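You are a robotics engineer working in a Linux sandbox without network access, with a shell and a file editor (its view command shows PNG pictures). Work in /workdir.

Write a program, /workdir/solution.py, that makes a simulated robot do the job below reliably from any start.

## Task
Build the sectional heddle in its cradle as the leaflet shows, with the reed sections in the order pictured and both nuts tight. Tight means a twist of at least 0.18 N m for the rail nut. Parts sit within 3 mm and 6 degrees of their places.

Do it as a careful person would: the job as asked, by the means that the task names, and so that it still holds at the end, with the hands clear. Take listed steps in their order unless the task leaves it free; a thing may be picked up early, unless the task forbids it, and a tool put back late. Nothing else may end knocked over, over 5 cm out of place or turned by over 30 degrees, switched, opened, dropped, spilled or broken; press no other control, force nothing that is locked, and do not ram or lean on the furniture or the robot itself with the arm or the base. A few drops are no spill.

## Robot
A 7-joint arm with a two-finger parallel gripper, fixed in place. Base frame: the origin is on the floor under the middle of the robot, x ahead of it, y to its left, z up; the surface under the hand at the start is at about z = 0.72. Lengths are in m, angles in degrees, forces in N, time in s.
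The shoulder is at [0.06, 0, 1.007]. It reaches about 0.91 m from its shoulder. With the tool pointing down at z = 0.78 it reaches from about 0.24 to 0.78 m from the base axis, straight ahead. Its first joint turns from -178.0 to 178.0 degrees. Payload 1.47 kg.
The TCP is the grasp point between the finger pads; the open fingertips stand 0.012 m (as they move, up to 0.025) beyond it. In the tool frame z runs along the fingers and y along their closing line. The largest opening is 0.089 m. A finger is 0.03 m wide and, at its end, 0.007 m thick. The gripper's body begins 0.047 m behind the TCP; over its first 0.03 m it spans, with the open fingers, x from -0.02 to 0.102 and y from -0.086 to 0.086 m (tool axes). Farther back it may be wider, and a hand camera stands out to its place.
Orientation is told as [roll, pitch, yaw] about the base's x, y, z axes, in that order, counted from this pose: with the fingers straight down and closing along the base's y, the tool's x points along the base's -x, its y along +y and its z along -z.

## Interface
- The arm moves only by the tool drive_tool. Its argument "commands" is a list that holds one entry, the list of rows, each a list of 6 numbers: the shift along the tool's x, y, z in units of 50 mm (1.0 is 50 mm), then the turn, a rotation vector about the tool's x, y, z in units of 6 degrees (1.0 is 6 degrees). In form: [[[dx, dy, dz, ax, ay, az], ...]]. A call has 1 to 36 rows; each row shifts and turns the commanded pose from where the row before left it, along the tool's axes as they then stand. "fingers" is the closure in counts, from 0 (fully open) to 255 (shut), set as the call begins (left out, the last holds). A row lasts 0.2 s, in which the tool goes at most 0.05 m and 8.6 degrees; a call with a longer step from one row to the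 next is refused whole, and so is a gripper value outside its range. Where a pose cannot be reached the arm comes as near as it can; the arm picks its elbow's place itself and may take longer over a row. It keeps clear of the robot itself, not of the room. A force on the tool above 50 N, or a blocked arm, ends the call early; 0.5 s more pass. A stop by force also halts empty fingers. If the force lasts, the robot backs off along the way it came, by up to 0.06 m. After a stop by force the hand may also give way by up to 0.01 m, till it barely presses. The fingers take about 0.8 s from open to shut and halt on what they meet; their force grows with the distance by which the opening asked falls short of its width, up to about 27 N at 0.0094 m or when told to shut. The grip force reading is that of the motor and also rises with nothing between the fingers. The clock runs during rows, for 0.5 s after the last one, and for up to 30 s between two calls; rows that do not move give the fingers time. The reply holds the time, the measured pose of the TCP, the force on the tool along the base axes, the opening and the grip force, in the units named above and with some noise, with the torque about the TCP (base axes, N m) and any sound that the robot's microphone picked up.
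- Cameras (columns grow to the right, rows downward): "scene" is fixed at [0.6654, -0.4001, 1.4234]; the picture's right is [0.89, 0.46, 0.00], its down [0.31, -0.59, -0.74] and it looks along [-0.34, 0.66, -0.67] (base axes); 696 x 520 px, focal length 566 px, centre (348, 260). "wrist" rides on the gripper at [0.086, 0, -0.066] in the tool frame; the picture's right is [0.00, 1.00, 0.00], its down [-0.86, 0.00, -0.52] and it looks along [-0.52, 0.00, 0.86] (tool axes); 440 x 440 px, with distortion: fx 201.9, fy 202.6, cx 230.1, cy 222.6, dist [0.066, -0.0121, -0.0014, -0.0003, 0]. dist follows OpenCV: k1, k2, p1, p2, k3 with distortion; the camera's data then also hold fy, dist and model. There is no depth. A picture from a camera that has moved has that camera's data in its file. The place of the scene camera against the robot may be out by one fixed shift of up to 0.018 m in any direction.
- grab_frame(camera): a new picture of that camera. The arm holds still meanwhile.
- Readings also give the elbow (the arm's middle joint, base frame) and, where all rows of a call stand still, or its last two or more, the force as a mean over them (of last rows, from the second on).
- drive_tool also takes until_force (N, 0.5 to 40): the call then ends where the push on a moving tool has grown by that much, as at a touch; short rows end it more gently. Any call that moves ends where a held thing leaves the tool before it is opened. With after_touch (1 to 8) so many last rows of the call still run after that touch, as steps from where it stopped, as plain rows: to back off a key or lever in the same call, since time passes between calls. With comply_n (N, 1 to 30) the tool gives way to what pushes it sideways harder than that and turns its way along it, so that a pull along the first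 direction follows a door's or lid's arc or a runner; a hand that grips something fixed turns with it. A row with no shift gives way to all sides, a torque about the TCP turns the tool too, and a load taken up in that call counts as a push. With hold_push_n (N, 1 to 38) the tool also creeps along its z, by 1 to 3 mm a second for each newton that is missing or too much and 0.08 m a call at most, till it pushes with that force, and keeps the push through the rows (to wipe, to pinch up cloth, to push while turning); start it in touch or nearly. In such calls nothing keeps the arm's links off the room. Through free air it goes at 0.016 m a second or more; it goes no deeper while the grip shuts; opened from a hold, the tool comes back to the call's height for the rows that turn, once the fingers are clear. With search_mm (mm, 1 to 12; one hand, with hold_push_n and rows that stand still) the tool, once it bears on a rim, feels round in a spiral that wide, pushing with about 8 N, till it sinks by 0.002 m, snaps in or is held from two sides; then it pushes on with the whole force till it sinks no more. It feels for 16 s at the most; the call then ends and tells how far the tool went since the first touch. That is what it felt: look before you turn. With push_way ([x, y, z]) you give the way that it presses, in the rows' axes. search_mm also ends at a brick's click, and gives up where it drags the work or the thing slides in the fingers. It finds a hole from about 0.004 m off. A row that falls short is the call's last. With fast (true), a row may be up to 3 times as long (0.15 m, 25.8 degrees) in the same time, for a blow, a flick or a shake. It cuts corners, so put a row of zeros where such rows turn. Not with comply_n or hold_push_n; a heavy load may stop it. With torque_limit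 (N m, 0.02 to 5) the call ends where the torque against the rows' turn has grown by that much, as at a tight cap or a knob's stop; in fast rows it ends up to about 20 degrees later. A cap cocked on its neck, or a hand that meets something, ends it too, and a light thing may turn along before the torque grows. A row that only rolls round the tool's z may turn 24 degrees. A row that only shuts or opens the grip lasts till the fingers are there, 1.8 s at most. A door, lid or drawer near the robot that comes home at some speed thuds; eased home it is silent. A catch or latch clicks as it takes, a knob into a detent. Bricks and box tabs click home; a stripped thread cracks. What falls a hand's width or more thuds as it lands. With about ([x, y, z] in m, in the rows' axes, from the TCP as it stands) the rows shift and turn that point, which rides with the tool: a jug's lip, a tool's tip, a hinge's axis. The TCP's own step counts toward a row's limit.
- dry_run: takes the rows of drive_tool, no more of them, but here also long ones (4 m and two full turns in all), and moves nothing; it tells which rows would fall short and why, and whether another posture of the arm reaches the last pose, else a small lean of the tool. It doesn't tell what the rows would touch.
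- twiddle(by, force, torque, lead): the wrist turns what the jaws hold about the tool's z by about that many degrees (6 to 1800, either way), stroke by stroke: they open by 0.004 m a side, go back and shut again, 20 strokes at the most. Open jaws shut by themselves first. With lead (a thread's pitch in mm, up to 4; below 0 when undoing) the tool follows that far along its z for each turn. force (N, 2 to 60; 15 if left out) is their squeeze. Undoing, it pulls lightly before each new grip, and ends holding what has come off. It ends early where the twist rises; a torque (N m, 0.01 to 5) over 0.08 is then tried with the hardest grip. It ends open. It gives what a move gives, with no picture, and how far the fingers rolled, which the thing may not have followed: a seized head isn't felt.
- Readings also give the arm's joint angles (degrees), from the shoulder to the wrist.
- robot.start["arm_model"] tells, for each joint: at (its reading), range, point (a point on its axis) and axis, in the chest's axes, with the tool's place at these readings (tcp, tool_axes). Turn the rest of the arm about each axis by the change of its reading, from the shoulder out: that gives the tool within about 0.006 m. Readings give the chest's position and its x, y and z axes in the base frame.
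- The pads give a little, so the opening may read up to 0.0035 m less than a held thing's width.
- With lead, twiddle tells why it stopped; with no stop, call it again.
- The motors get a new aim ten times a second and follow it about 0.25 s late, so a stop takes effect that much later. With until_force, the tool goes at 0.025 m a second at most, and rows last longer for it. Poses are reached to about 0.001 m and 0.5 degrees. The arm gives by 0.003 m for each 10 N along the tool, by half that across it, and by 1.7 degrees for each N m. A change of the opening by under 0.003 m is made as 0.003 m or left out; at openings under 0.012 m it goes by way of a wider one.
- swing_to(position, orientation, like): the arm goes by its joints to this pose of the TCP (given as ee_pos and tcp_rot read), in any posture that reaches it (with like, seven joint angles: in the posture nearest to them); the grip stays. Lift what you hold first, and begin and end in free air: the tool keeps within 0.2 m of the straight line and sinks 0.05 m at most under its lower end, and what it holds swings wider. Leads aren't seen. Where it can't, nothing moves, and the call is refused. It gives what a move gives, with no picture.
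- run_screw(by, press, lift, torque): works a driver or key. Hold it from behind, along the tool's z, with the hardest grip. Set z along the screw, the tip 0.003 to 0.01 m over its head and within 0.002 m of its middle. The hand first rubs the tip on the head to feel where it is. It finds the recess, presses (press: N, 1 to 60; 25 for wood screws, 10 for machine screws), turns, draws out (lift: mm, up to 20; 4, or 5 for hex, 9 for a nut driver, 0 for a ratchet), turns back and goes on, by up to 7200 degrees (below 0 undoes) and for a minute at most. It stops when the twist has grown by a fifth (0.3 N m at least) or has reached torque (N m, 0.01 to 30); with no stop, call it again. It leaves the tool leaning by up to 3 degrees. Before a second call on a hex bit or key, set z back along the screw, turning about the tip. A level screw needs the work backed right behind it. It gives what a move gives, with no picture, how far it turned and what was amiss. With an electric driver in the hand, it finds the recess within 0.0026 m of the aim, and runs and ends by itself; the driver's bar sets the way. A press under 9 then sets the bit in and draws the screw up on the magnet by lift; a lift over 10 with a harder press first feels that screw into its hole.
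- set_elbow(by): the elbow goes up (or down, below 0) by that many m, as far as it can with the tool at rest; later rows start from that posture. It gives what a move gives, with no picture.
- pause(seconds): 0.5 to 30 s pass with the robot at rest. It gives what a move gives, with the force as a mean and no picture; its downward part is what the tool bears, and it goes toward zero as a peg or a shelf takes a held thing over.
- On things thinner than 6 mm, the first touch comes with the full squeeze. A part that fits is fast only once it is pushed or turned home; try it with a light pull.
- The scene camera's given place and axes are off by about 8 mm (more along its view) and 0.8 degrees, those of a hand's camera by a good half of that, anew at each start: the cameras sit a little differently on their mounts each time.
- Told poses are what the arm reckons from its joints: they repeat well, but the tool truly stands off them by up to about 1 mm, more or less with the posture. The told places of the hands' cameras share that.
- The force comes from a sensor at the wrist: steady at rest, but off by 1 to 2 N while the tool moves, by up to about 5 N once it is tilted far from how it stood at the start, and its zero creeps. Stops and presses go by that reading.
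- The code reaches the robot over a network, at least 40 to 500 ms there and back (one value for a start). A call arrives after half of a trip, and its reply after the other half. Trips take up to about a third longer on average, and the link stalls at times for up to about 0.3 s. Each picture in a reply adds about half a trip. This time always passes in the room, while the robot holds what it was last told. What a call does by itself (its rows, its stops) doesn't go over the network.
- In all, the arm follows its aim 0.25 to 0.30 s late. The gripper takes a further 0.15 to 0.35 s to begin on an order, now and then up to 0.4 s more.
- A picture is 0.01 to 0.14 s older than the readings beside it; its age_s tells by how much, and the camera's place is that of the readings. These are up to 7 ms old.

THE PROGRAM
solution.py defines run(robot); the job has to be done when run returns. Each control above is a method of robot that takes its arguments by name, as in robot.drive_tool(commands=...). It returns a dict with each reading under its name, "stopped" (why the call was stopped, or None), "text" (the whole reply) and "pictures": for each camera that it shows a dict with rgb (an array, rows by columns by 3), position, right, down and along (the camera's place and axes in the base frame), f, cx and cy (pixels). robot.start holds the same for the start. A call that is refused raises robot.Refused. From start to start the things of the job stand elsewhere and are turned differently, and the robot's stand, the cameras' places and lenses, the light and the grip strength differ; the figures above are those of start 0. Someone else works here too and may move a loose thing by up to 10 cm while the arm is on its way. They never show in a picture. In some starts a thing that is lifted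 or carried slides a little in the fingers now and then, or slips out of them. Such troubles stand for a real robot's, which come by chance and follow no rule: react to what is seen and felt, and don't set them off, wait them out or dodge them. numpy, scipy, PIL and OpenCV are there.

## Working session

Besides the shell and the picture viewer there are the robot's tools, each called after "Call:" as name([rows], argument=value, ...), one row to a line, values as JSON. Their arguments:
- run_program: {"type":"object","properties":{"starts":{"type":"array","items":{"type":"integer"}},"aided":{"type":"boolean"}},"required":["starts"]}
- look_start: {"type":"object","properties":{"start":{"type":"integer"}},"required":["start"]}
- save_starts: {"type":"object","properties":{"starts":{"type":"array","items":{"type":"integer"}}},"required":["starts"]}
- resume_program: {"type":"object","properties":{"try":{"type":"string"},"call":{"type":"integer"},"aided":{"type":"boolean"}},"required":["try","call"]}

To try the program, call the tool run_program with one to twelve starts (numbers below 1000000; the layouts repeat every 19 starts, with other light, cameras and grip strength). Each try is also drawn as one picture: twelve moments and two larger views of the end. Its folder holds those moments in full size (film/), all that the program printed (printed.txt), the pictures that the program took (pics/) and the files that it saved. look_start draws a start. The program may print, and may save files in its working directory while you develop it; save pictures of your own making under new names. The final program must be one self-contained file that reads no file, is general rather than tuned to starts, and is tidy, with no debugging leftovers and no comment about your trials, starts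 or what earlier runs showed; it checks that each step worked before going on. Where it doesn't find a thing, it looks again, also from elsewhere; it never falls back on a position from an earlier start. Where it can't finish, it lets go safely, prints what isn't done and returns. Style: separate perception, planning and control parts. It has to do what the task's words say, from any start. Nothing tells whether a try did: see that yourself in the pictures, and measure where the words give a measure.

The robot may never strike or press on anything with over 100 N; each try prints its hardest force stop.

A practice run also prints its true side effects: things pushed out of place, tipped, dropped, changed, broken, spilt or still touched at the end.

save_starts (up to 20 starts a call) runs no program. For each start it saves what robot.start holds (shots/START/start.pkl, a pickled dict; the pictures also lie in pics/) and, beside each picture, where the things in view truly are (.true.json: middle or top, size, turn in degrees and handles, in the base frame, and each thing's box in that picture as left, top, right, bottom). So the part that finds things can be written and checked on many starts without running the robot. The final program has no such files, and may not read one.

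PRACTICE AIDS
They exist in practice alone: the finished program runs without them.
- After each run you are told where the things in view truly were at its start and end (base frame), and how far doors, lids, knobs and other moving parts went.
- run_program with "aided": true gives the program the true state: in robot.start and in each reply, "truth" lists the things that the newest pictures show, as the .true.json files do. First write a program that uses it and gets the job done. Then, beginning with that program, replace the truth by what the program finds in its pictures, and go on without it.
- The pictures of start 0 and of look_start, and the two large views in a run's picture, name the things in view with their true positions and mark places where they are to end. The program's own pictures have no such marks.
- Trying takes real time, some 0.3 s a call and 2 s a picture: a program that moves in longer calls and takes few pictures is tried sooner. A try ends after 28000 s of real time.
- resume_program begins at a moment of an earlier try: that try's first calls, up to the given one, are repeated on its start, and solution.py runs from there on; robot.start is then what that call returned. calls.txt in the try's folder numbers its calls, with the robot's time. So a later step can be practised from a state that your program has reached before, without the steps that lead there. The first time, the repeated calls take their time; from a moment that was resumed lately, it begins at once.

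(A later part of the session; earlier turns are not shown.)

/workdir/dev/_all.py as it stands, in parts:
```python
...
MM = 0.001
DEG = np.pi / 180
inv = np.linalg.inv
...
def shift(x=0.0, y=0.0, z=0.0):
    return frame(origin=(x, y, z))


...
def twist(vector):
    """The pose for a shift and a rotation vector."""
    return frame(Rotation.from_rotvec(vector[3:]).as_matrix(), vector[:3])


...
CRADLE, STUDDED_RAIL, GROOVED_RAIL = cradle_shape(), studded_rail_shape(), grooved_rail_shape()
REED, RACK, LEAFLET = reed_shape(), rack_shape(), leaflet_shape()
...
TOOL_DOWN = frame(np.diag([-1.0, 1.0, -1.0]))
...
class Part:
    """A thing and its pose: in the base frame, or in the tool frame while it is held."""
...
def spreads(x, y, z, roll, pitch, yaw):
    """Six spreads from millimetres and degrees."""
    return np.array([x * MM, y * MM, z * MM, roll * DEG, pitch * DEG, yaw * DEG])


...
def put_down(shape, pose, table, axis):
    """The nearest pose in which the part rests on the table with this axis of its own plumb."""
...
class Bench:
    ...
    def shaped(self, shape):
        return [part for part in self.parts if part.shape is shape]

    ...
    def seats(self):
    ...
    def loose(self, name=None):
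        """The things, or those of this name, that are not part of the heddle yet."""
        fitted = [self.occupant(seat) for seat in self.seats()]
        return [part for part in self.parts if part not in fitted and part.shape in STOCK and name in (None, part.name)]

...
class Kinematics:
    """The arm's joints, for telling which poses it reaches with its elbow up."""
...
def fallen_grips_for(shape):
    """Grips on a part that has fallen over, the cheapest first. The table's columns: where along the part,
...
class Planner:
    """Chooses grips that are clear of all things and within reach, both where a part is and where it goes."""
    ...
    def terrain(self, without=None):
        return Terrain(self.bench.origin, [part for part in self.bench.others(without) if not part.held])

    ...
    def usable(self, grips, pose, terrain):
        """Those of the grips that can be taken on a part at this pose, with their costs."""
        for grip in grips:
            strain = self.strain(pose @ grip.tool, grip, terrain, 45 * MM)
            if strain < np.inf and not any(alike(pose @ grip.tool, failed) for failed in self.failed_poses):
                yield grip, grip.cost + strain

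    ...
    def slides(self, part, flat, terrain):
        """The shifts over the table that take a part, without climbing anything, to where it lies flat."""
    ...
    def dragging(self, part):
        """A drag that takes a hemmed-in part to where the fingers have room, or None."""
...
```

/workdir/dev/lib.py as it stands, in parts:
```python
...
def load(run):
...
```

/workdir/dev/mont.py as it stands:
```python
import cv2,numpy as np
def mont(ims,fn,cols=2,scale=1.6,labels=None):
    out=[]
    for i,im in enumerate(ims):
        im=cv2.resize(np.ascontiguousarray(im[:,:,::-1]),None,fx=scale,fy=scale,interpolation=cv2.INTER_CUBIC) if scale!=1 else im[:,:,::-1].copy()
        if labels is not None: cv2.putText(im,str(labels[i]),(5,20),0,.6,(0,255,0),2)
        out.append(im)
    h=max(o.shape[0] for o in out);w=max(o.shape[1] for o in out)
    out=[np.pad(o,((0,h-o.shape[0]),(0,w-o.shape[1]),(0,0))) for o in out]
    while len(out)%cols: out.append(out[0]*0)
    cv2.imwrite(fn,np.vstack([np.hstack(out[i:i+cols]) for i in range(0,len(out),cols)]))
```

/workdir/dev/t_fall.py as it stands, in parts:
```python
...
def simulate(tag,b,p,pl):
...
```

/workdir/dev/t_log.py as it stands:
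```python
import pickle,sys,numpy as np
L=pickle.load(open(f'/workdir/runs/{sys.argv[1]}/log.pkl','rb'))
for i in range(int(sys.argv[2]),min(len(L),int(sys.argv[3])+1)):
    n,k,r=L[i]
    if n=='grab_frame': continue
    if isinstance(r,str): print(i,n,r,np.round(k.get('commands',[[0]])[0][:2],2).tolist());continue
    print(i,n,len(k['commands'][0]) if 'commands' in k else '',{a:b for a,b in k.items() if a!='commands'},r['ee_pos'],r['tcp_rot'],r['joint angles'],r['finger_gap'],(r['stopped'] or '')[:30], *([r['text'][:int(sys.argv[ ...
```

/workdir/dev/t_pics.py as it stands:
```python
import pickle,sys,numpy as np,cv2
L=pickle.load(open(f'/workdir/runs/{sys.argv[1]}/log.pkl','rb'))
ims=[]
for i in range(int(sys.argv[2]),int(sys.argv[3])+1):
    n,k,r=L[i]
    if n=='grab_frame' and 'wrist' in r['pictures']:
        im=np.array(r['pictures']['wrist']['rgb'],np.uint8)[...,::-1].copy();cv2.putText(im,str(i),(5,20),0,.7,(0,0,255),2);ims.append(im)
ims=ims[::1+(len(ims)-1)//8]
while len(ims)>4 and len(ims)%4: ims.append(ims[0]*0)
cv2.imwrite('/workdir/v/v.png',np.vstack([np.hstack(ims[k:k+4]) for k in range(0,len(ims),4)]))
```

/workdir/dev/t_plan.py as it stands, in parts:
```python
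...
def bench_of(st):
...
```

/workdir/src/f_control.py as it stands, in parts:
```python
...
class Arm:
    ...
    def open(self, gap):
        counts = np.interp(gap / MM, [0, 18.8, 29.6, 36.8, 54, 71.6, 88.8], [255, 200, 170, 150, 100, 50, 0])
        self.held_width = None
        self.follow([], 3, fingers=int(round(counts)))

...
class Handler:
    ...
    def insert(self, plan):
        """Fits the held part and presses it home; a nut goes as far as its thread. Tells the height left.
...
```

View /workdir/runs/026_start3/film.png

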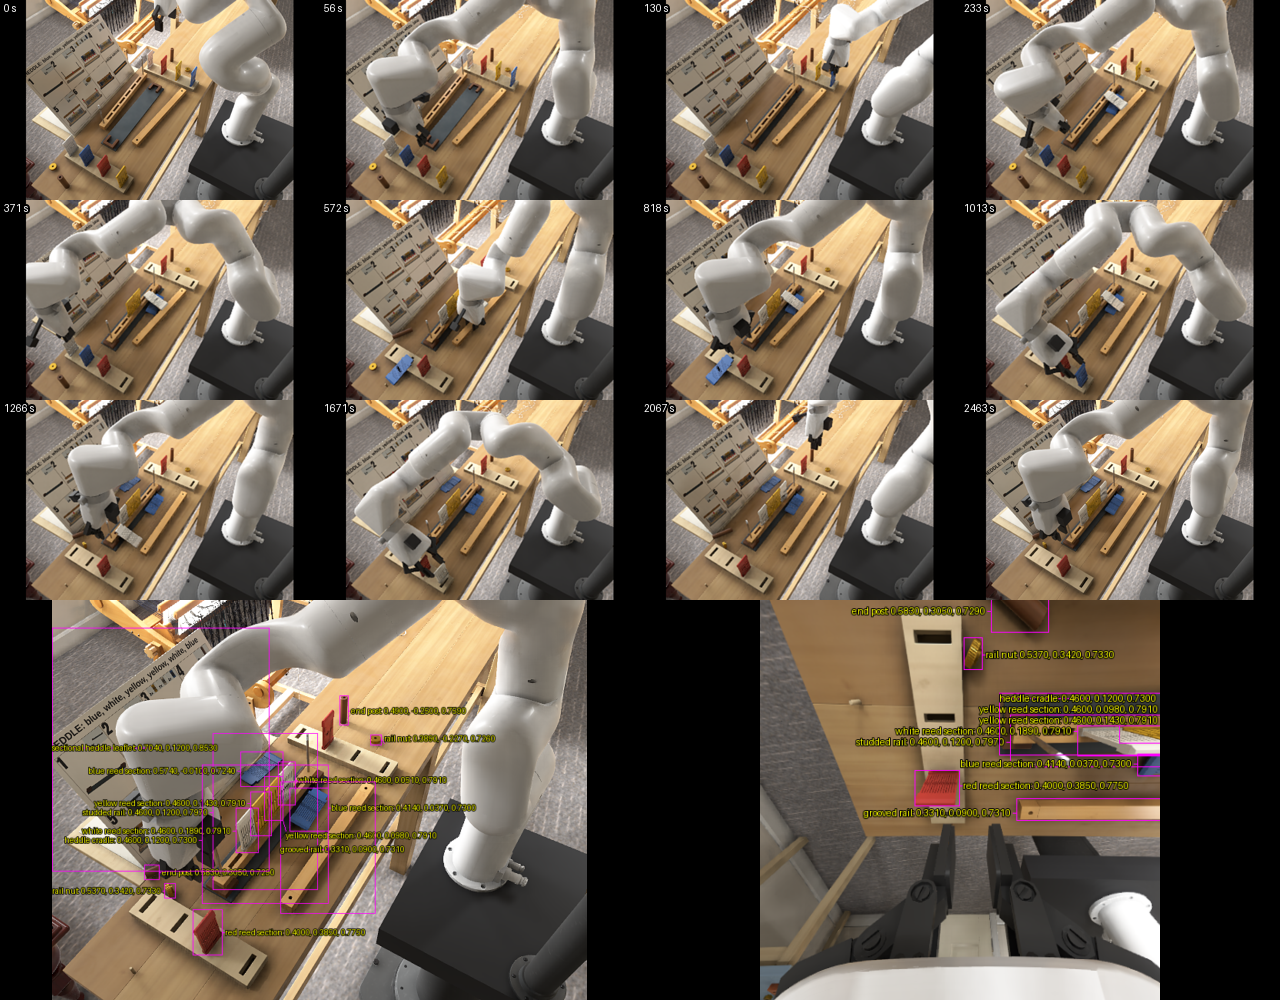

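```bash
cd /workdir && awk '/^blue reed 1021.6/,/^158/' runs/026_start3/out.txt | cut -c1-170 | tail -32; python3 dev/t_log.py 026_start3 146 162 | cut -c1-220; python3 dev/t_log.py 026_start3 268 284| cut -c1-220; python3 dev/t_log.py 026_start3 312 327| cut -c1-220; python3 dev/t_pics.py 026_start3 138 166
```

```text
   closed 0.008 [-0.11 -0.29 -0.33  0.11 -0.32  0.02]
   hold [0. 0. 0.]  [-0.08  0.56  0.65] [-0.04  0.09 -0.    0.3   0.01 -0.01]
   hold [0. 0. 0.]  [-0.07  0.51  0.7 ] [ 0.06  0.47 -0.    0.48  0.03  0.01]
   hold [0. 0. 0.]  [-0.08  0.5   0.71] [ 0.08  0.18 -0.    0.34  0.03 -0.01]
   confirm studded rail 0.96 [-0.55 -0.27 -0.    0.   -0.    0.06] 
   miss [ 0.5   0.48 -0.45 -0.04  0.04  0.03]
   hold [0. 0. 0.]  [-0.07  0.54  0.73] [ 0.16  0.14  0.    0.31  0.04 -0.03]
   confirm studded rail 0.99 [ 0.01 -0.17  0.    0.   -0.    0.05] 
   hold [0. 0. 0.]  [-0.07  0.44  0.72] [ 0.08 -0.41 -0.   -0.07  0.05  0.01]
   confirm studded rail 0.96 [ 0.01  0.24  0.    0.   -0.   -0.06] 
   miss [-0.28  0.45  4.35 -0.37  0.28  0.07]
   hold [0. 0. 0.]  [-0.07  0.5   0.74] [ 0.11 -1.53  0.01 -0.76  0.06 -0.02]
   confirm studded rail 0.98 [ 0.01 -0.25  0.    0.   -0.    0.01] 
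   miss [-0.32  0.98  4.28 -0.96  0.47  0.04]
   hold [0. 0. 0.]  [-0.06  0.55  0.72] [ 0.13 -1.4   0.01 -0.68  0.08 -0.01]
   confirm studded rail 0.94 [ 0.01  0.29  0.    0.   -0.    0.02] 
   miss [0.02 1.62 4.14 0.09 0.71 0.03]
   hold [0. 0. 0.]  [-0.07  0.52  0.67] [ 0.2  -1.44  0.01 -0.71  0.11  0.01]
   confirm studded rail 0.91 [ 0.01 -0.    0.    0.   -0.    0.06] 
   miss [ 0.77  1.87  3.88  0.26 -0.01 -0.05]
   hold [0. 0. 0.]  [-0.07  0.47  0.7 ] [ 0.18 -1.57  0.01 -0.78  0.09  0.01]
   confirm studded rail 0.82 [ 0.01 -0.21  0.    0.   -0.    0.09] 
   miss [ 1.02  2.03  3.32  0.4  -0.18 -0.2 ]
   hold [0. 0. 0.]  [-0.08  0.42  0.68] [ 0.27 -1.45  0.01 -0.73  0.12  0.  ]
   confirm studded rail 0.85 [ 0.02  0.25  0.    0.   -0.   -0.01] 
   miss [ 1.03  2.31  3.15  0.66 -0.23 -0.24]
   hold [-0.75  0.75 11.25] SLID [0.09 0.27 0.35] [0.04 0.18 0.   0.19 0.02 0.02]
   left [ 0.67  4.06 -1.19  1.68 -0.72 -0.22] [-1.3, -5.4, 32.5] [0.09, 0.09, 0.05]
   hold [-0.75  0.   11.25]  [-0.07  0.19  0.26] [-0.    0.28 -0.    0.3  -0.    0.  ]
   left [ 1.31  4.74 -4.66  1.78 -0.62 -0.21] [-1.9, -5.1, 34.1] [0.16, 0.03, 0.05]
Setback: the arm falls short of its aim.
158
146 drive_tool 3 {} [0.462, 0.0049, 0.8688] [0.9, -0.5, -90.0] [19.3, -5.2, -18.3, 140.3, -3.1, 43.8, -86.8] 0.008 
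148 drive_tool 3 {} [0.462, 0.0049, 0.8685] [1.1, -0.6, -90.0] [19.3, -5.3, -18.2, 140.5, -3.4, 43.5, -86.5] 0.008 
150 drive_tool 3 {} [0.4617, 0.0051, 0.8683] [1.3, -0.7, -90.1] [19.3, -5.4, -18.2, 140.8, -3.6, 43.2, -86.2] 0.008 
152 drive_tool 4 {'until_force': 5} [0.4616, 0.0055, 0.8562] [1.4, -0.6, -90.1] [19.2, -4.0, -18.2, 141.6, -2.9, 40.9, -86.7] 0.0076 
154 drive_tool 1 {'until_force': 6} [0.4621, 0.0055, 0.8529] [1.4, -0.5, -90.0] [19.2, -3.5, -18.3, 141.7, -2.5, 40.2, -87.1] 0.0076 
156 drive_tool 3 {'fingers': 191} [0.4618, 0.0056, 0.8533] [1.4, -0.4, -90.0] [19.1, -3.7, -18.2, 141.8, -2.5, 40.3, -87.1] 0.0224 
157 drive_tool 10 {} [0.4544, 0.0072, 0.8792] [0.2, -0.5, -90.0] [18.9, -7.6, -17.5, 140.6, -3.9, 46.6, -85.8] 0.0224 
158 drive_tool 3 {'fingers': 190} [0.4544, 0.0072, 0.8792] [0.2, -0.5, -90.0] [18.9, -7.6, -17.5, 140.6, -3.9, 46.6, -85.8] 0.0224 
159 drive_tool 6 {} [0.4545, 0.0075, 0.9097] [0.3, -0.5, -90.0] [18.7, -10.8, -16.9, 138.0, -4.6, 52.1, -85.1] 0.0224 
160 drive_tool 15 {} [0.4543, 0.0079, 1.0802] [0.3, -0.5, -90.0] [18.6, -17.2, -14.5, 115.3, -4.8, 81.1, -84.4] 0.0224 
161 swing_to  {'position': [0.40206557731677633, 0.453849130155225, 1.08], 'orientation': [-0.11386871987129696, 15.02856330726125, -90.03733253402932], 'like': [49.25518621999529, 8.1556472066906, 0.0, 92.23213541390994
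162 drive_tool 2 {} [0.4008, 0.4554, 1.08] [-0.1, 15.0, -90.1] [47.8, 8.2, 1.9, 92.2, 10.1, 68.4, -43.1] 0.0224 
269 drive_tool 4 {'until_force': 5} [0.4261, -0.1447, 0.8382] [0.5, -45.3, 179.7] [4.2, 33.1, -22.4, 100.1, -2.2, 92.2, -18.8] 0.0445 stopped in row 3: the force on
271 drive_tool 3 {'until_force': 6} [0.4266, -0.145, 0.838] [0.6, -45.3, 179.7] [4.1, 33.2, -22.4, 100.0, -2.2, 92.2, -18.9] 0.0445 stopped in row 2: the force on
273 drive_tool 2 {'until_force': 12} [0.4264, -0.145, 0.8379] [0.6, -45.3, 179.7] [4.1, 33.1, -22.3, 100.0, -2.2, 92.2, -18.8] 0.0445 stopped in row 2: the force on
275 drive_tool 3 {'fingers': 112} [0.4264, -0.145, 0.8379] [0.6, -45.3, 179.7] [4.1, 33.1, -22.3, 100.1, -2.2, 92.1, -18.8] 0.0505 
276 drive_tool 10 {} [0.4257, -0.145, 0.8826] [0.6, -45.3, 179.7] [4.5, 29.0, -22.8, 98.3, -3.7, 97.8, -19.0] 0.0505 
278 drive_tool 9 {} [0.4254, -0.1448, 0.9125] [0.6, -45.3, 179.7] [4.7, 26.8, -23.1, 96.4, -4.5, 101.7, -19.3] 0.0505 
280 drive_tool 3 {'fingers': 110} [0.4254, -0.1448, 0.9125] [0.6, -45.3, 179.7] [4.7, 26.8, -23.1, 96.4, -4.5, 101.7, -19.3] 0.0505 
281 drive_tool 1 {} [0.4254, -0.1448, 0.9125] [0.6, -45.3, 179.7] [4.7, 26.8, -23.1, 96.4, -4.5, 101.7, -19.3] 0.0505 
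282 drive_tool 15 {} [0.4258, -0.1455, 1.0809] [0.6, -45.3, 179.7] [3.7, 22.9, -23.6, 74.1, -8.3, 127.1, -24.1] 0.0505 
283 swing_to  {'position': [0.38102275434068217, 0.43348082694389667, 1.08], 'orientation': [-0.11098621962424589, 15.003779069396538, -90.06307430923239], 'like': [49.61191779411376, 2.2932879033274056, 0.0, 99.41100644
284 drive_tool 2 {} [0.3822, 0.4324, 1.0797] [-0.1, 15.1, -90.2] [44.6, 2.3, 4.9, 99.5, 10.4, 67.1, -43.5] 0.0505 
312 drive_tool 3 {'fingers': 89} [0.381, 0.3446, 0.9306] [-0.3, -0.1, 179.9] [-0.9, 3.5, 48.5, 120.5, -2.9, 57.1, 49.3] 0.0585 
313 drive_tool 31 {} [0.4574, -0.1462, 0.8615] [-0.3, -0.4, -0.2] [-49.6, -0.2, 29.4, 136.1, -0.1, 43.6, 160.1] 0.0585 
315 drive_tool 5 {} [0.4576, -0.1465, 0.8514] [-0.4, -1.1, -0.2] [-49.4, 0.8, 29.2, 137.3, -0.6, 40.8, 160.5] 0.0585 
316 drive_tool 8 {'until_force': 6} [0.4571, -0.1466, 0.8147] [-0.4, -1.1, -0.2] [-48.6, 6.3, 28.1, 138.9, -5.3, 34.5, 163.9] 0.0585 
317 drive_tool 5 {'fingers': 255} [0.4571, -0.1466, 0.8149] [-0.5, -1.1, -0.2] [-48.6, 6.2, 28.1, 139.0, -5.3, 34.5, 163.9] 0.0445 
319 drive_tool 9 {} [0.4574, -0.1465, 0.8445] [-0.5, -1.1, -0.2] [-48.6, 1.7, 28.3, 137.7, -1.4, 39.6, 161.0] 0.0445 
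321 drive_tool 27 {} [0.3517, -0.1443, 0.8474] [0.0, -0.3, 179.4] [-37.8, -16.7, 12.0, 155.5, 5.0, 41.2, -29.4] 0.0445 
322 drive_tool 15 {} [0.3562, -0.1461, 0.8565] [-0.1, -50.8, 179.6] [-34.9, 24.3, 20.0, 111.5, -17.6, 96.6, -5.9] 0.0445 
323 drive_tool 11 {} [0.3515, -0.1451, 0.8511] [-0.1, -3.6, 179.7] [-40.4, -15.1, 15.0, 152.4, 3.3, 45.6, -28.1] 0.0445 
324 drive_tool 36 {'until_force': 5} [0.3517, -0.1442, 0.7687] [-0.1, -3.3, 179.7] [-41.2, -0.1, 15.3, 156.0, -2.9, 27.2, -23.0] 0.0445 stopped in row 18: the force o
325 drive_tool 3 {'fingers': 93} [0.351, -0.1444, 0.7693] [-0.3, -3.8, 179.7] [-41.2, -0.1, 15.3, 155.6, -2.8, 28.0, -23.1] 0.0562 
326 drive_tool 13 {} [0.3516, -0.1451, 0.9111] [-0.3, -3.8, 179.7] [-38.3, -21.9, 12.1, 147.1, 3.7, 58.0, -28.9] 0.0562 
327 drive_tool 15 {} [0.3527, -0.1456, 1.0816] [-0.3, -3.7, 179.7] [-38.8, -26.8, 10.1, 122.5, 3.0, 87.3, -29.7] 0.0562 
```

View /workdir/v/v.png

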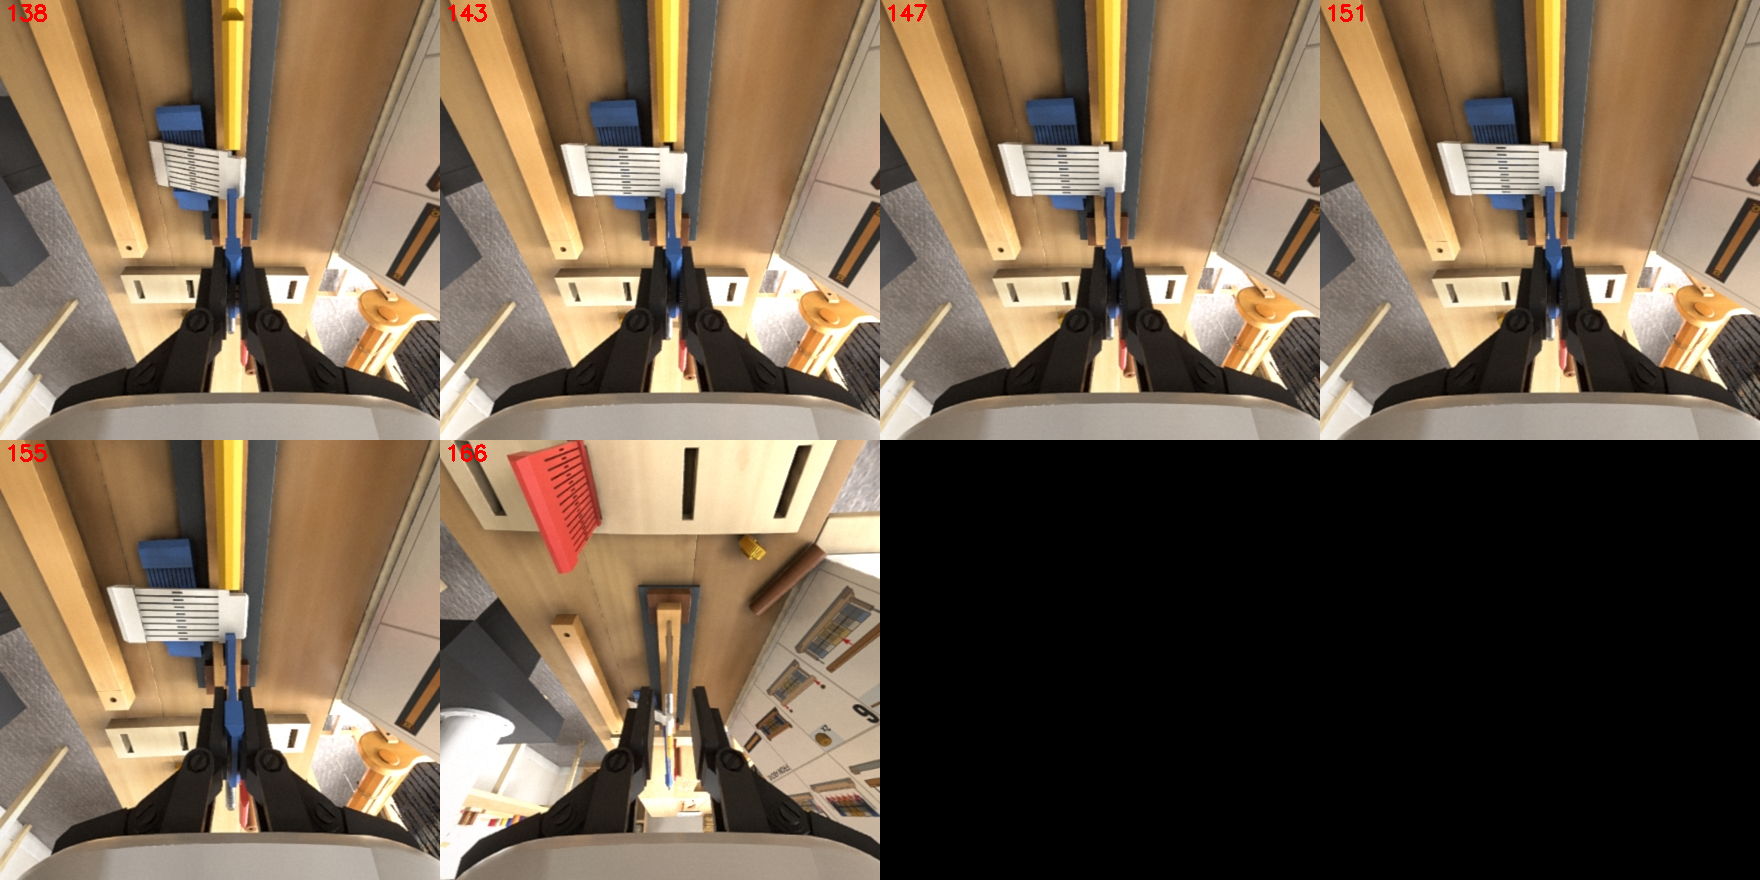

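```bash
cd /workdir && awk '/^white reed 1305.7/,/^280/' runs/026_start3/out.txt | cut -c1-150 | tail -32; python3 dev/t_log.py 026_start3 322 322 900 | tail -6| cut -c1-220;  awk '/^white reed 1621.3/,/^496/' runs/026_start3/out.txt | cut -c1-150 | head -40; python3 dev/t_pics.py 026_start3 256 280; cp v/v.png v/a.png;  python3 dev/t_pics.py 026_start3 378 400; python3 -c "
import cv2,numpy as np
a,b=cv2.imread('v/a.png'),cv2.imread('v/v.png');cv2.imwrite('v/v.png',cv2.resize(np.vstack([a,b]),None,fx=.85,fy=.85,interpolation=cv2.INTER_AREA))"
```

```text
white reed 1305.7 251
fallen [-112.     95.      4.     69.28   69.28   69.28]
   grip white reed 180 90 45 [-0.   25.16 99.45] to [265.47 -59.92   2.84   0.12  -0.12   0.02]
   elbow [-65.5, 65.6, 69.5, 121.2, -25.4, 36.5, -78.3] [0.219, -0.229, 1.1112] [0.5552, 0.1328, 0.7941]
   elbow [-7.9, 27.5, 8.4, 118.0, 56.5, 51.9, -133.3] [0.2411, -0.0171, 1.2428] [0.5557, 0.1332, 0.7949] 1321.2
   confirm white reed 0.81 [-0.04  0.01 -1.06 -0.01  0.01  0.  ] 
   closed 0.0445 [-0.35 -0.47 -0.96  0.06  0.22  0.33]
   hold [0.75 0.   0.  ]  [-0.08  0.63  0.68] [ 0.04 -0.02  0.02 -0.03  0.12 -0.08]
   hold [0.75 0.   0.  ]  [-0.07  0.64  0.66] [ 0.11 -0.04  0.04 -0.01  0.06 -0.04]
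   hold [0.75 0.   0.  ]  [-0.07  0.16  0.42] [-0.05  0.06 -0.06 -0.02 -0.02  0.02]
   confirm rack 0.0 [-0.1   0.   -0.   -0.   -0.   -0.23] 
   hold [0.75 0.   0.  ]  [-0.03  0.11  0.26] [-0.05  0.02 -0.03  0.   -0.03  0.02]
   confirm rack 0.64 [ 0.08  0.   -0.   -0.    0.   -0.02] 
   confirm rack 0.64 [ 0.07  0.   -0.   -0.    0.   -0.03] wide
   miss [ 0.15 -0.15 -0.75 -0.06 -0.29  0.18]
   [269] drive_tool stopped: stopped in row 3: the force on the tool changed by as much as was asked; the commanded pose now lies on the row's line, a
   hold [ 0.75  0.   11.25] SLID [0.   0.23 0.  ] [ 0.04  0.    0.    0.    0.02 -0.02]
   left [ 0.05 -7.89  7.2  -0.07 -0.21  0.14] [-1.1, -1.8, 1.0] [0.21, -0.2, -0.2]
   [271] drive_tool stopped: stopped in row 2: the force on the tool changed by as much as was asked; the commanded pose now lies on the row's line, a
   hold [ 0.75  0.   15.75] SLID [0.09 0.22 0.  ] [0. 0. 0. 0. 0. 0.]
   left [  0.44 -10.57   3.8   -0.06  -0.25   0.15] [-1.2, -1.2, 1.4] [0.16, -0.26, -0.13]
   [273] drive_tool stopped: stopped in row 2: the force on the tool changed by as much as was asked; the commanded pose now lies on the row's line, a
   hold [ 0.75  0.   15.75]  [-0.07  0.    0.  ] [0. 0. 0. 0. 0. 0.]
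   left [  0.32 -10.75   3.77  -0.05  -0.27   0.17] [-1.1, -1.2, 1.1] [0.12, -0.26, -0.11]
   shows white reed 0.16 [ 0.31 -0.1   0.01  0.15  0.19  0.05] 
   shows white reed 0.16 [ 0.32 -0.1   0.01  0.15  0.2   0.05] wide
   shows white reed 0.23 [-0.05  0.35 -0.04 -0.53 -0.02 -0.02] 
   shows white reed 0.24 [-0.16  0.34 -0.05 -0.53 -0.07 -0.01] wide
Setback: the white reed did not stay in place.
280
grip_force: 27.7
joint angles: [-34.9, 24.3, 20.0, 111.5, -17.6, 96.6, -5.9]
elbow: [0.206, -0.08, 1.2541]
joints allow a turn about the tool's z of: [190.0, -230.0]
chest position: [-0.0002, 0.0001, 1.0071]
chest axes: [[1.0, 0.0, 0.0003], [0.0, 1.0, -0.0001], [-0.0003, 0.0001, 1.0]]
white reed 1621.3 375
fallen [202.    80.     4.    69.28 -69.28 -69.28]
   grip white reed 0 90 36 [-0.   25.83 95.04] to [-265.17 -134.8     2.54    0.13    0.1    -0.03]
   confirm white reed 0.59 [ 0.83  0.    0.53 -0.   -0.51  0.  ] 
   confirm white reed 0.54 [ 0.63  0.    1.48 -0.    0.12 -0.  ] wide
   closed 0.0452 [ 2.44 -2.3  -3.44  0.43  0.27  0.52]
   hold [0.   0.75 0.  ]  [-0.09  0.39  0.38] [ 0.41  0.11 -0.17  0.03 -0.36  0.47]
   hold [0.75 0.75 0.  ]  [-0.07  0.34  0.33] [ 0.38  0.08 -0.13  0.02 -0.34  0.44]
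   hold [0.75 0.75 0.  ]  [-0.07  0.28  0.42] [ 0.25  0.02 -0.06  0.03 -0.24  0.32]
   confirm rack 0.0 [ 0.36  0.    0.    0.   -0.   -0.05] 
   hold [0.75 0.75 0.  ]  [-0.07  0.    0.  ] [-0.  0.  0. -0.  0.  0.]
   confirm rack 0.5 [ 0.25 -0.    0.   -0.    0.    0.07] 
   confirm rack 0.5 [ 0.24 -0.    0.   -0.    0.    0.07] wide
   miss [-0.62 -0.01  0.55 -0.01  0.2  -0.44]
   hold [0.75 0.75 0.  ]  [-0.07  0.    0.  ] [-0.  0.  0. -0.  0.  0.]
   confirm rack 0.5 [-0.03  0.   -0.   -0.    0.    0.03] 
   confirm rack 0.5 [-0.02 -0.   -0.   -0.    0.    0.03] wide
   miss [-0.64  0.09 -0.46 -0.    0.19 -0.47]
   hold [0.75 0.75 0.  ]  [-0.07  0.    0.  ] [-0.  0.  0. -0.  0.  0.]
   confirm rack 0.5 [-0.03  0.   -0.    0.    0.    0.02] 
   confirm rack 0.5 [-0.03 -0.   -0.    0.    0.    0.02] wide
   miss [-0.66  0.08 -0.44 -0.01  0.19 -0.5 ]
   hold [0.75 0.75 0.  ]  [-0.07  0.    0.  ] [-0.  0.  0. -0.  0.  0.]
   confirm rack 0.4 [0.16 0.   0.   0.   0.   0.02] 
   confirm rack 0.4 [0.16 0.   0.   0.   0.   0.02] wide
   miss [ 0.84 -0.2  -0.57  0.01  0.18 -0.5 ]
   hold [0.75 0.75 0.  ]  [-0.07  0.    0.  ] [-0.  0.  0. -0.  0.  0.]
   confirm rack 0.4 [-0.1   0.   -0.    0.   -0.   -0.03] 
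   confirm rack 0.4 [-0.1  -0.   -0.    0.   -0.   -0.03] wide
   miss [ 0.61 -0.33  0.59 -0.02  0.19 -0.51]
   hold [0.75 0.75 0.  ]  [-0.07  0.    0.  ] [-0.  0.  0. -0.  0.  0.]
   confirm rack 0.5 [-0.13  0.   -0.    0.   -0.   -0.02] 
   confirm rack 0.5 [-0.13 -0.   -0.    0.    0.   -0.01] wide
   miss [-0.6  -0.1   0.43  0.    0.18 -0.48]
   [401] drive_tool stopped: stopped in row 2: the force on the tool changed by as much as was asked; the commanded pose now lies on the row's line, a
   hold [0.75 0.75 0.  ]  [-0.07  0.    0.  ] [-0.  0.  0. -0.  0.  0.]
   left [-0.63 -0.15 17.33 -0.04  0.2  -0.49] [-1.6, -1.6, 1.3] [0.16, -0.24, -0.19]
   hold [0.75 0.75 0.  ]  [-0.07  0.    0.  ] [-0.  0.  0. -0.  0.  0.]
   confirm rack 0.5 [ 0.12 -0.    0.    0.    0.    0.01] 
   confirm rack 0.5 [0.12 0.   0.   0.   0.   0.  ] wide
```

View /workdir/v/v.png

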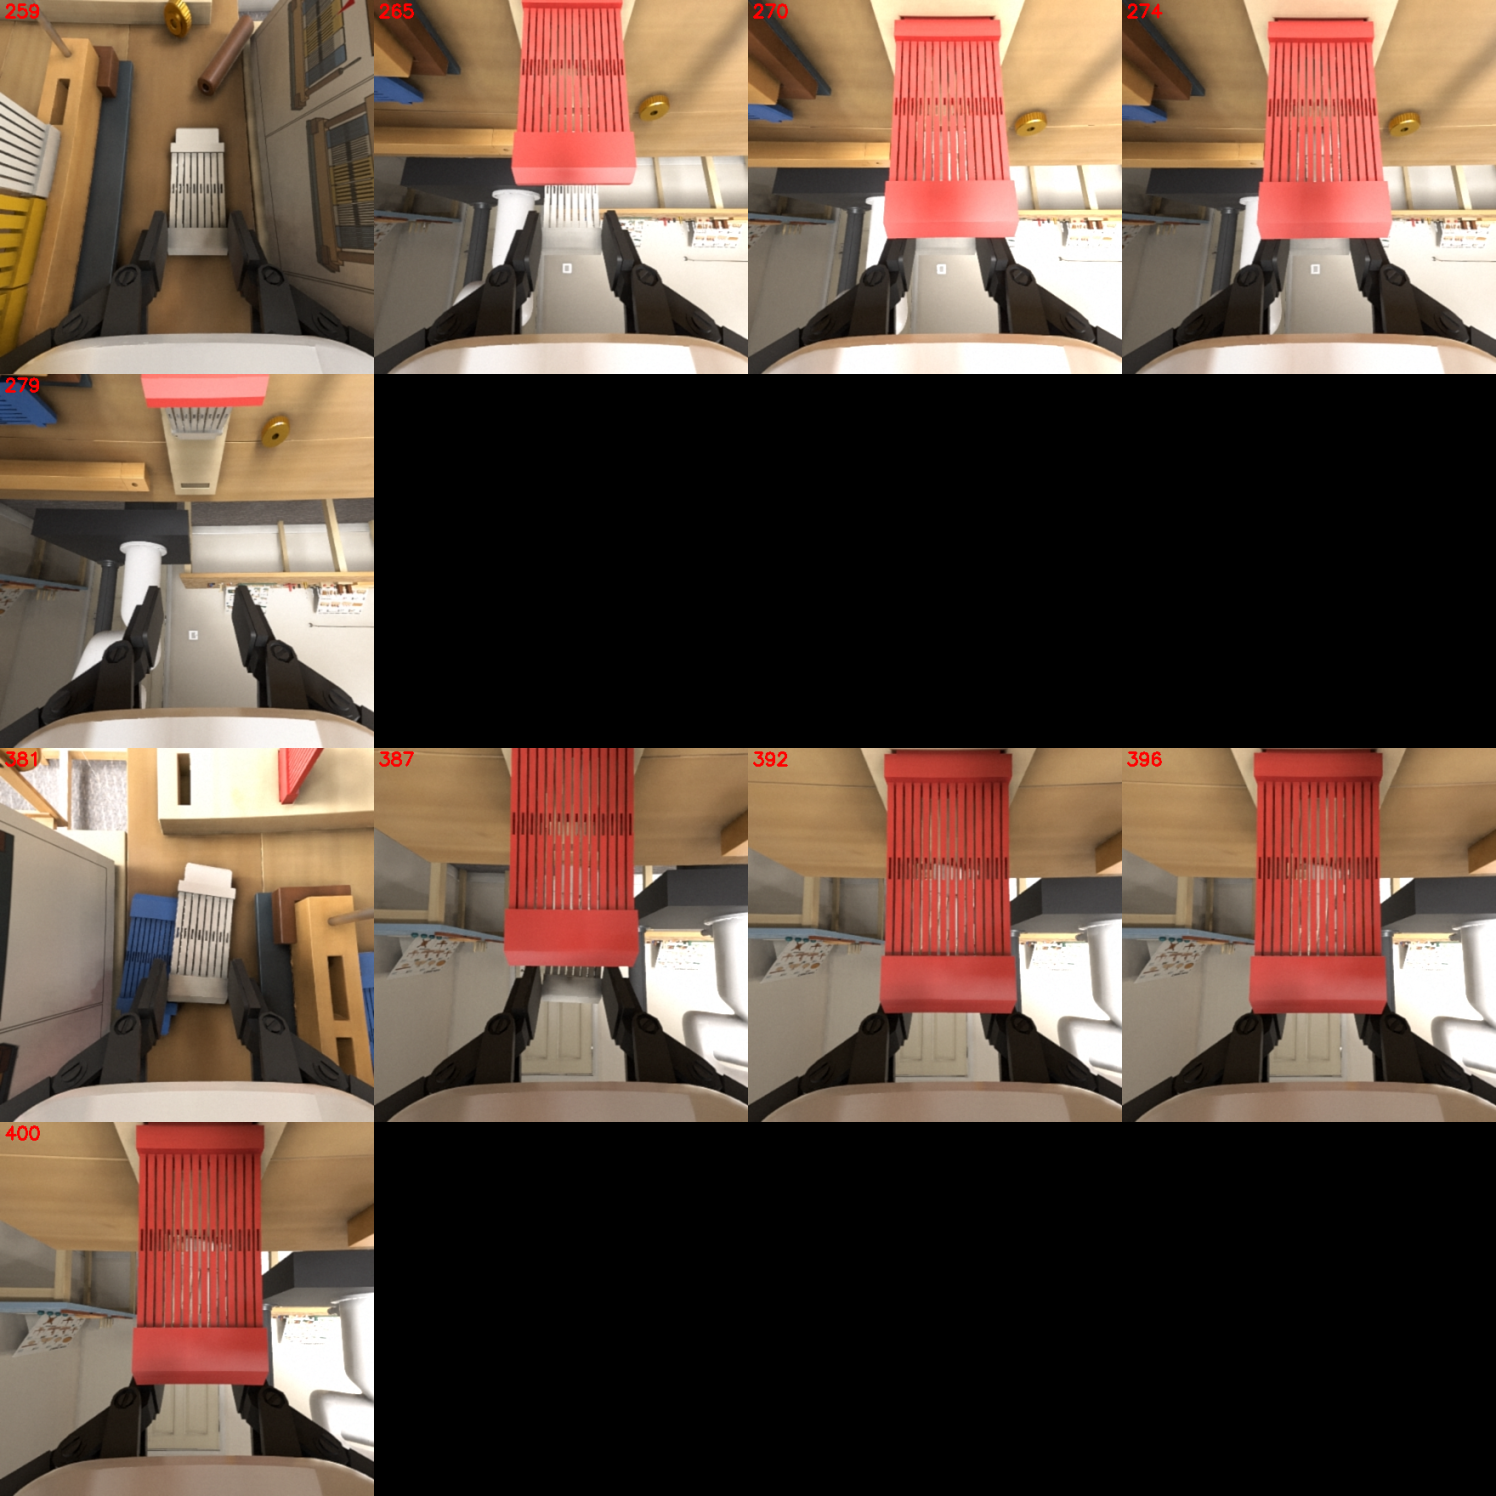

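```bash
cd /workdir && cat > /tmp/t2.py <<'E'
import sys;sys.path.insert(0,'/workdir/dev')
from lib import *
arm,L,V=load('026_start3')
def P(r): arm.reply=r; return arm.pose
T=P(L[321][2])
for row in L[322][1]['commands'][0]:
    T=T@twist(np.array(row)*spreads(50,50,50,6,6,6)); print(np.round(row,2),T[:3,3]*1000,Rotation.from_matrix(T[:3,:3]@TOOL_DOWN[:3,:3].T).as_euler('xyz',degrees=True))
print(L[321][2]['time'],L[322][2]['text'])
E
python3 /tmp/t2.py; python3 dev/t_fall.py 013_start3 013_start0 2>&1 | cut -c1-220
```

```text
[ 0.  0.  0. -0. -0. -0.] [ 351.7 -144.3  847.4] [  0.   -0.3 179.4]
[ 0.    0.    0.    0.   -0.29  0.  ] [ 351.7 -144.3  847.4] [ -0.    -2.06 179.4 ]
[-0.   -0.    0.    0.   -0.71  0.  ] [ 351.7 -144.3  847.4] [ -0.01  -6.3  179.39]
[-0.01 -0.   -0.06  0.   -1.18  0.  ] [ 351.72 -144.3   850.54] [ -0.03 -13.36 179.39]
[-0.01 -0.   -0.06  0.   -1.18  0.  ] [ 351.73 -144.3   853.77] [ -0.05 -20.42 179.38]
[-0.01 -0.   -0.03  0.   -1.18  0.  ] [ 351.74 -144.3   855.45] [ -0.06 -27.48 179.38]
[-0.   -0.   -0.    0.   -1.18  0.  ] [ 351.74 -144.3   855.7 ] [ -0.08 -34.54 179.38]
[ 0.    0.    0.    0.   -1.18  0.  ] [ 351.74 -144.3   855.7 ] [ -0.1  -41.6  179.38]
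[ 0.01  0.    0.01  0.   -1.18  0.  ] [ 351.74 -144.3   854.76] [ -0.12 -48.66 179.39]
[ 0.03  0.    0.03  0.   -0.71  0.  ] [ 351.73 -144.3   852.69] [ -0.14 -52.9  179.4 ]
[ 0.03  0.    0.02  0.   -0.29  0.  ] [ 351.72 -144.3   851.04] [ -0.15 -54.66 179.4 ]
[ 0.  0.  0.  0. -0. -0.] [ 351.72 -144.3   851.04] [ -0.15 -54.66 179.4 ]
[ 0.  0.  0.  0. -0. -0.] [ 351.72 -144.3   851.04] [ -0.15 -54.66 179.4 ]
[ 0.  0.  0.  0. -0. -0.] [ 351.72 -144.3   851.04] [ -0.15 -54.66 179.4 ]
[ 0.  0.  0.  0. -0. -0.] [ 351.72 -144.3   851.04] [ -0.15 -54.66 179.4 ]
1477.7 time: 1481.5
ee_pos: [0.3562, -0.1461, 0.8565]
tcp_rot: [-0.1, -50.8, 179.6]
wrist_force: [-1.4, -1.4, 15.7]
mean force: [-1.51, -1.22, 15.52]
ft_torque: [0.32, -2.12, -0.23]
finger_gap: 0.0445
grip_force: 27.7
joint angles: [-34.9, 24.3, 20.0, 111.5, -17.6, 96.6, -5.9]
elbow: [0.206, -0.08, 1.2541]
joints allow a turn about the tool's z of: [190.0, -230.0]
chest position: [-0.0002, 0.0001, 1.0071]
chest axes: [[1.0, 0.0, 0.0003], [0.0, 1.0, -0.0001], [-0.0003, 0.0001, 1.0]]
3.0 blue reed 1s grooved rail (-16,-92) lean 0 cam -1 roll 0 room 14 j5,6=0,19; (-30,-129) lean 0 cam +1 roll 0 room 14 j5,6=0,17; w26/40 z12 UP table
3.0 blue reed 2s  (40,-57) lean 34 cam -1 roll 10 room 2 j5,6=-57,42; (-118,-95) lean 57 cam +1 roll 0 room 14 j5,6=-108,49; w44/50 z93 UP table
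3.1 white reed 2s  (81,-89) lean 2 cam -1 roll -1 room 8 j5,6=4,24; (192,80) lean 9 cam -1 roll 0 room 8 j5,6=-19,30; w44/58 z93 lying table
3.1 white reed 3s  (159,80) lean 44 cam +1 roll 0 room 8 j5,6=47,63; (-376,-42) lean 44 cam -1 roll 0 room 14 j5,6=-41,79; w42/56 z54 UP table
3.2 blue reed 1s  (-349,31) lean 8 cam +1 roll 2 room 4 j5,6=5,34; (-108,95) lean 23 cam +1 roll 0 room 8 j5,6=-23,58; w44/58 z93 lying table
3.2 blue reed 1s  (-101,95) lean 44 cam +1 roll 0 room 4 j5,6=70,47; (-264,-109) lean 44 cam -1 roll 0 room 14 j5,6=26,88; w44/50 z93 UP
3.3 post 4s  (-161,108) lean 31 cam -1 roll 0 room 4 j5,6=80,14; (-171,80) lean 57 cam +1 roll 0 room 14 j5,6=-37,109; w18/32 z64 UP table
3.5 nut 2s DRAG [30.  0. -0.] lean 0
3.5 nut 1s  (-193,77) lean 0 cam -1 roll 0 room 14 j5,6=0,39; (-177,95) lean 0 cam -1 roll 0 room 14 j5,6=0,40; w26/40 z7 lying table
3.5 nut 1s  (-160,95) lean 53 cam +1 roll 0 room 4 j5,6=81,52; (-169,0) lean 35 cam -1 roll 0 room 0 j5,6=-23,85; w26/40 z7 UP SEAT
flipped nut 5s  (-336,-101) lean 58 cam +1 roll 0 room 4 j5,6=-58,73; (-358,-78) lean 32 cam -1 roll 0 room 4 j5,6=23,77; w26/32 z7 lying table
flipped nut 1s  (-358,-117) lean 53 cam +1 roll 0 room 14 j5,6=-83,51; (-169,0) lean 35 cam -1 roll 0 room 0 j5,6=-23,85; w26/40 z7 UP SEAT
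0.0 blue reed 1s DRAG [-110.    0.    0.] lean 0
0.0 blue reed 1s  (-65,-86) lean 31 cam -1 roll 0 room 4 j5,6=-62,36; (264,-161) lean 57 cam +1 roll 0 room 14 j5,6=100,50; w44/50 z93 UP
0.1 white reed 2s  (-16,76) lean 23 cam -1 roll -5 room 4 j5,6=-21,60; (163,79) lean 20 cam -1 roll 0 room 8 j5,6=20,58; w44/58 z93 lying table
0.1 white reed 1s  (169,79) lean 44 cam +1 roll 0 room 8 j5,6=35,84; (264,-160) lean 44 cam -1 roll 0 room 14 j5,6=90,35; w44/58 z93 UP
0.3 post 7s  (-322,-27) lean 35 cam -1 roll 0 room 8 j5,6=-17,83; (-335,79) lean 58 cam +1 roll 0 room 14 j5,6=78,57; w18/32 z14 UP table
```

```bash
cd /workdir && cat > /tmp/t3.py <<'E'
import sys;sys.path.insert(0,'/workdir/dev')
from t_fall import *
from t_plan import bench_of
b=bench_of(3);o=b.origin
kin=Kinematics(pickle.load(open(f'/workdir/shots/3/start.pkl','rb')))
b.shaped(STUDDED_RAIL)[0].pose=o@shift(z=.008)
for s in b.seats()[1:6]:
    b.loose(s.name)[0].pose=s.pose
b.parts.remove(b.loose('blue reed')[0])
b.shaped(GROOVED_RAIL)[0].pose=o@shift(.03,-.129)
p=Part('blue reed',REED,o@twist(np.array([134.67,-43.53,10.93,79.65,-61.31,-75.2])*U));b.parts.append(p)
print(inv(o)@p.pose)
pl=Planner(kin,b);t=pl.terrain(p)
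print('usable',[(g.tilt/DEG,g.width,c) for g,c in pl.usable(fallen_grips_for(REED),p.pose,t)])
flat=put_down(REED,p.pose,o,1)
print([ (w@o[:3,:3]/MM).round() for w in pl.slides(p,flat,t)])
print(pl.dragging(p))
simulate('x',b,p,pl)
E
python3 /tmp/t3.py
```

```text
[[ 0.06 -0.   -1.    0.13]
 [-0.98 -0.2  -0.05 -0.04]
 [-0.2   0.98 -0.01  0.01]
 [ 0.    0.    0.    1.  ]]
usable []
[array([-32., -13.,   0.]), array([-37., -15.,   0.]), array([-42., -17.,   0.]), array([-46., -19.,   0.]), array([-51., -21.,   0.]), array([-55., -23.,   0.]), array([-60., -25.,   0.]), array([-65., -27.,   0.]), array([-69., -29.,   0.]), array([-74., -31.,   0.]), array([-79., -33.,   0.]), array([-83., -34.,   0.]), array([-88., -36.,   0.]), array([-92., -38.,   0.]), array([-97., -40.,   0.]), array([-102.,  -42.,    0.]), array([-14., -14.,   0.]), array([-18., -18.,   0.]), array([-21., -21.,   0.]), array([-25., -25.,   0.]), array([-28., -28.,   0.]), array([-32., -32.,   0.]), array([-35., -35.,   0.]), array([-39., -39.,   0.]), array([-42., -42.,   0.]), array([ -6., -14.,   0.]), array([ -8., -18.,   0.]), array([-10., -23.,   0.]), array([-11., -28.,   0.]), array([-13., -32.,   0.]), array([-15., -37.,   0.]), array([-17., -42.,   0.]), array([ -0., -15.,   0.]), array([ -0., -20.,   0.]), array([ -0., -25.,   0.]), array([ -0., -30.,   0.]), array([ -0., -35.,   0.]), array([ -0., -40.,   0.]), array([  6., -14.,   0.]), array([  8., -18.,   0.]), array([ 10., -23.,   0.]), array([ 11., -28.,   0.]), array([ 13., -32.,   0.]), array([ 15., -37.,   0.]), array([ 17., -42.,   0.]), array([ 14., -14.,   0.]), array([ 18., -18.,   0.]), array([ 21., -21.,   0.]), array([ 25., -25.,   0.]), array([ 28., -28.,   0.]), array([ 32., -32.,   0.]), array([ 35., -35.,   0.]), array([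 39., -39.,   0.]), array([ 42., -42.,   0.]), array([ 32., -13.,   0.]), array([ 37., -15.,   0.]), array([ 42., -17.,   0.]), array([ 46., -19.,   0.]), array([ 51., -21.,   0.]), array([ 55., -23.,   0.]), array([ 60., -25.,   0.]), array([ 65., -27.,   0.]), array([ 69., -29.,   0.]), array([ 74., -31.,   0.]), array([ 79., -33.,   0.]), array([ 83., -34.,   0.]), array([ 88., -36.,   0.]), array([ 92., -38.,   0.]), array([ 97., -40.,   0.])]
None
x blue reed 2s grooved rail (-31,-128) lean 0 cam +0 roll 0 room 14 j5,6=0,17; (-31,94) lean 0 cam +0 roll 0 room 14 j5,6=0,33; w26/40 z12 UP table
x blue reed 3s DRAG [-19. -46.   0.] lean 29
x blue reed 1s  (16,-95) lean 45 cam +1 roll 0 room 8 j5,6=-40,60; (265,-34) lean 44 cam -1 roll 0 room 14 j5,6=-10,90; w44/58 z93 UP/workdir/dev/_all.py:1548: RuntimeWarning: invalid value encountered in arcsin
  roll = np.arcsin(abs(tool[2, 1]))
```

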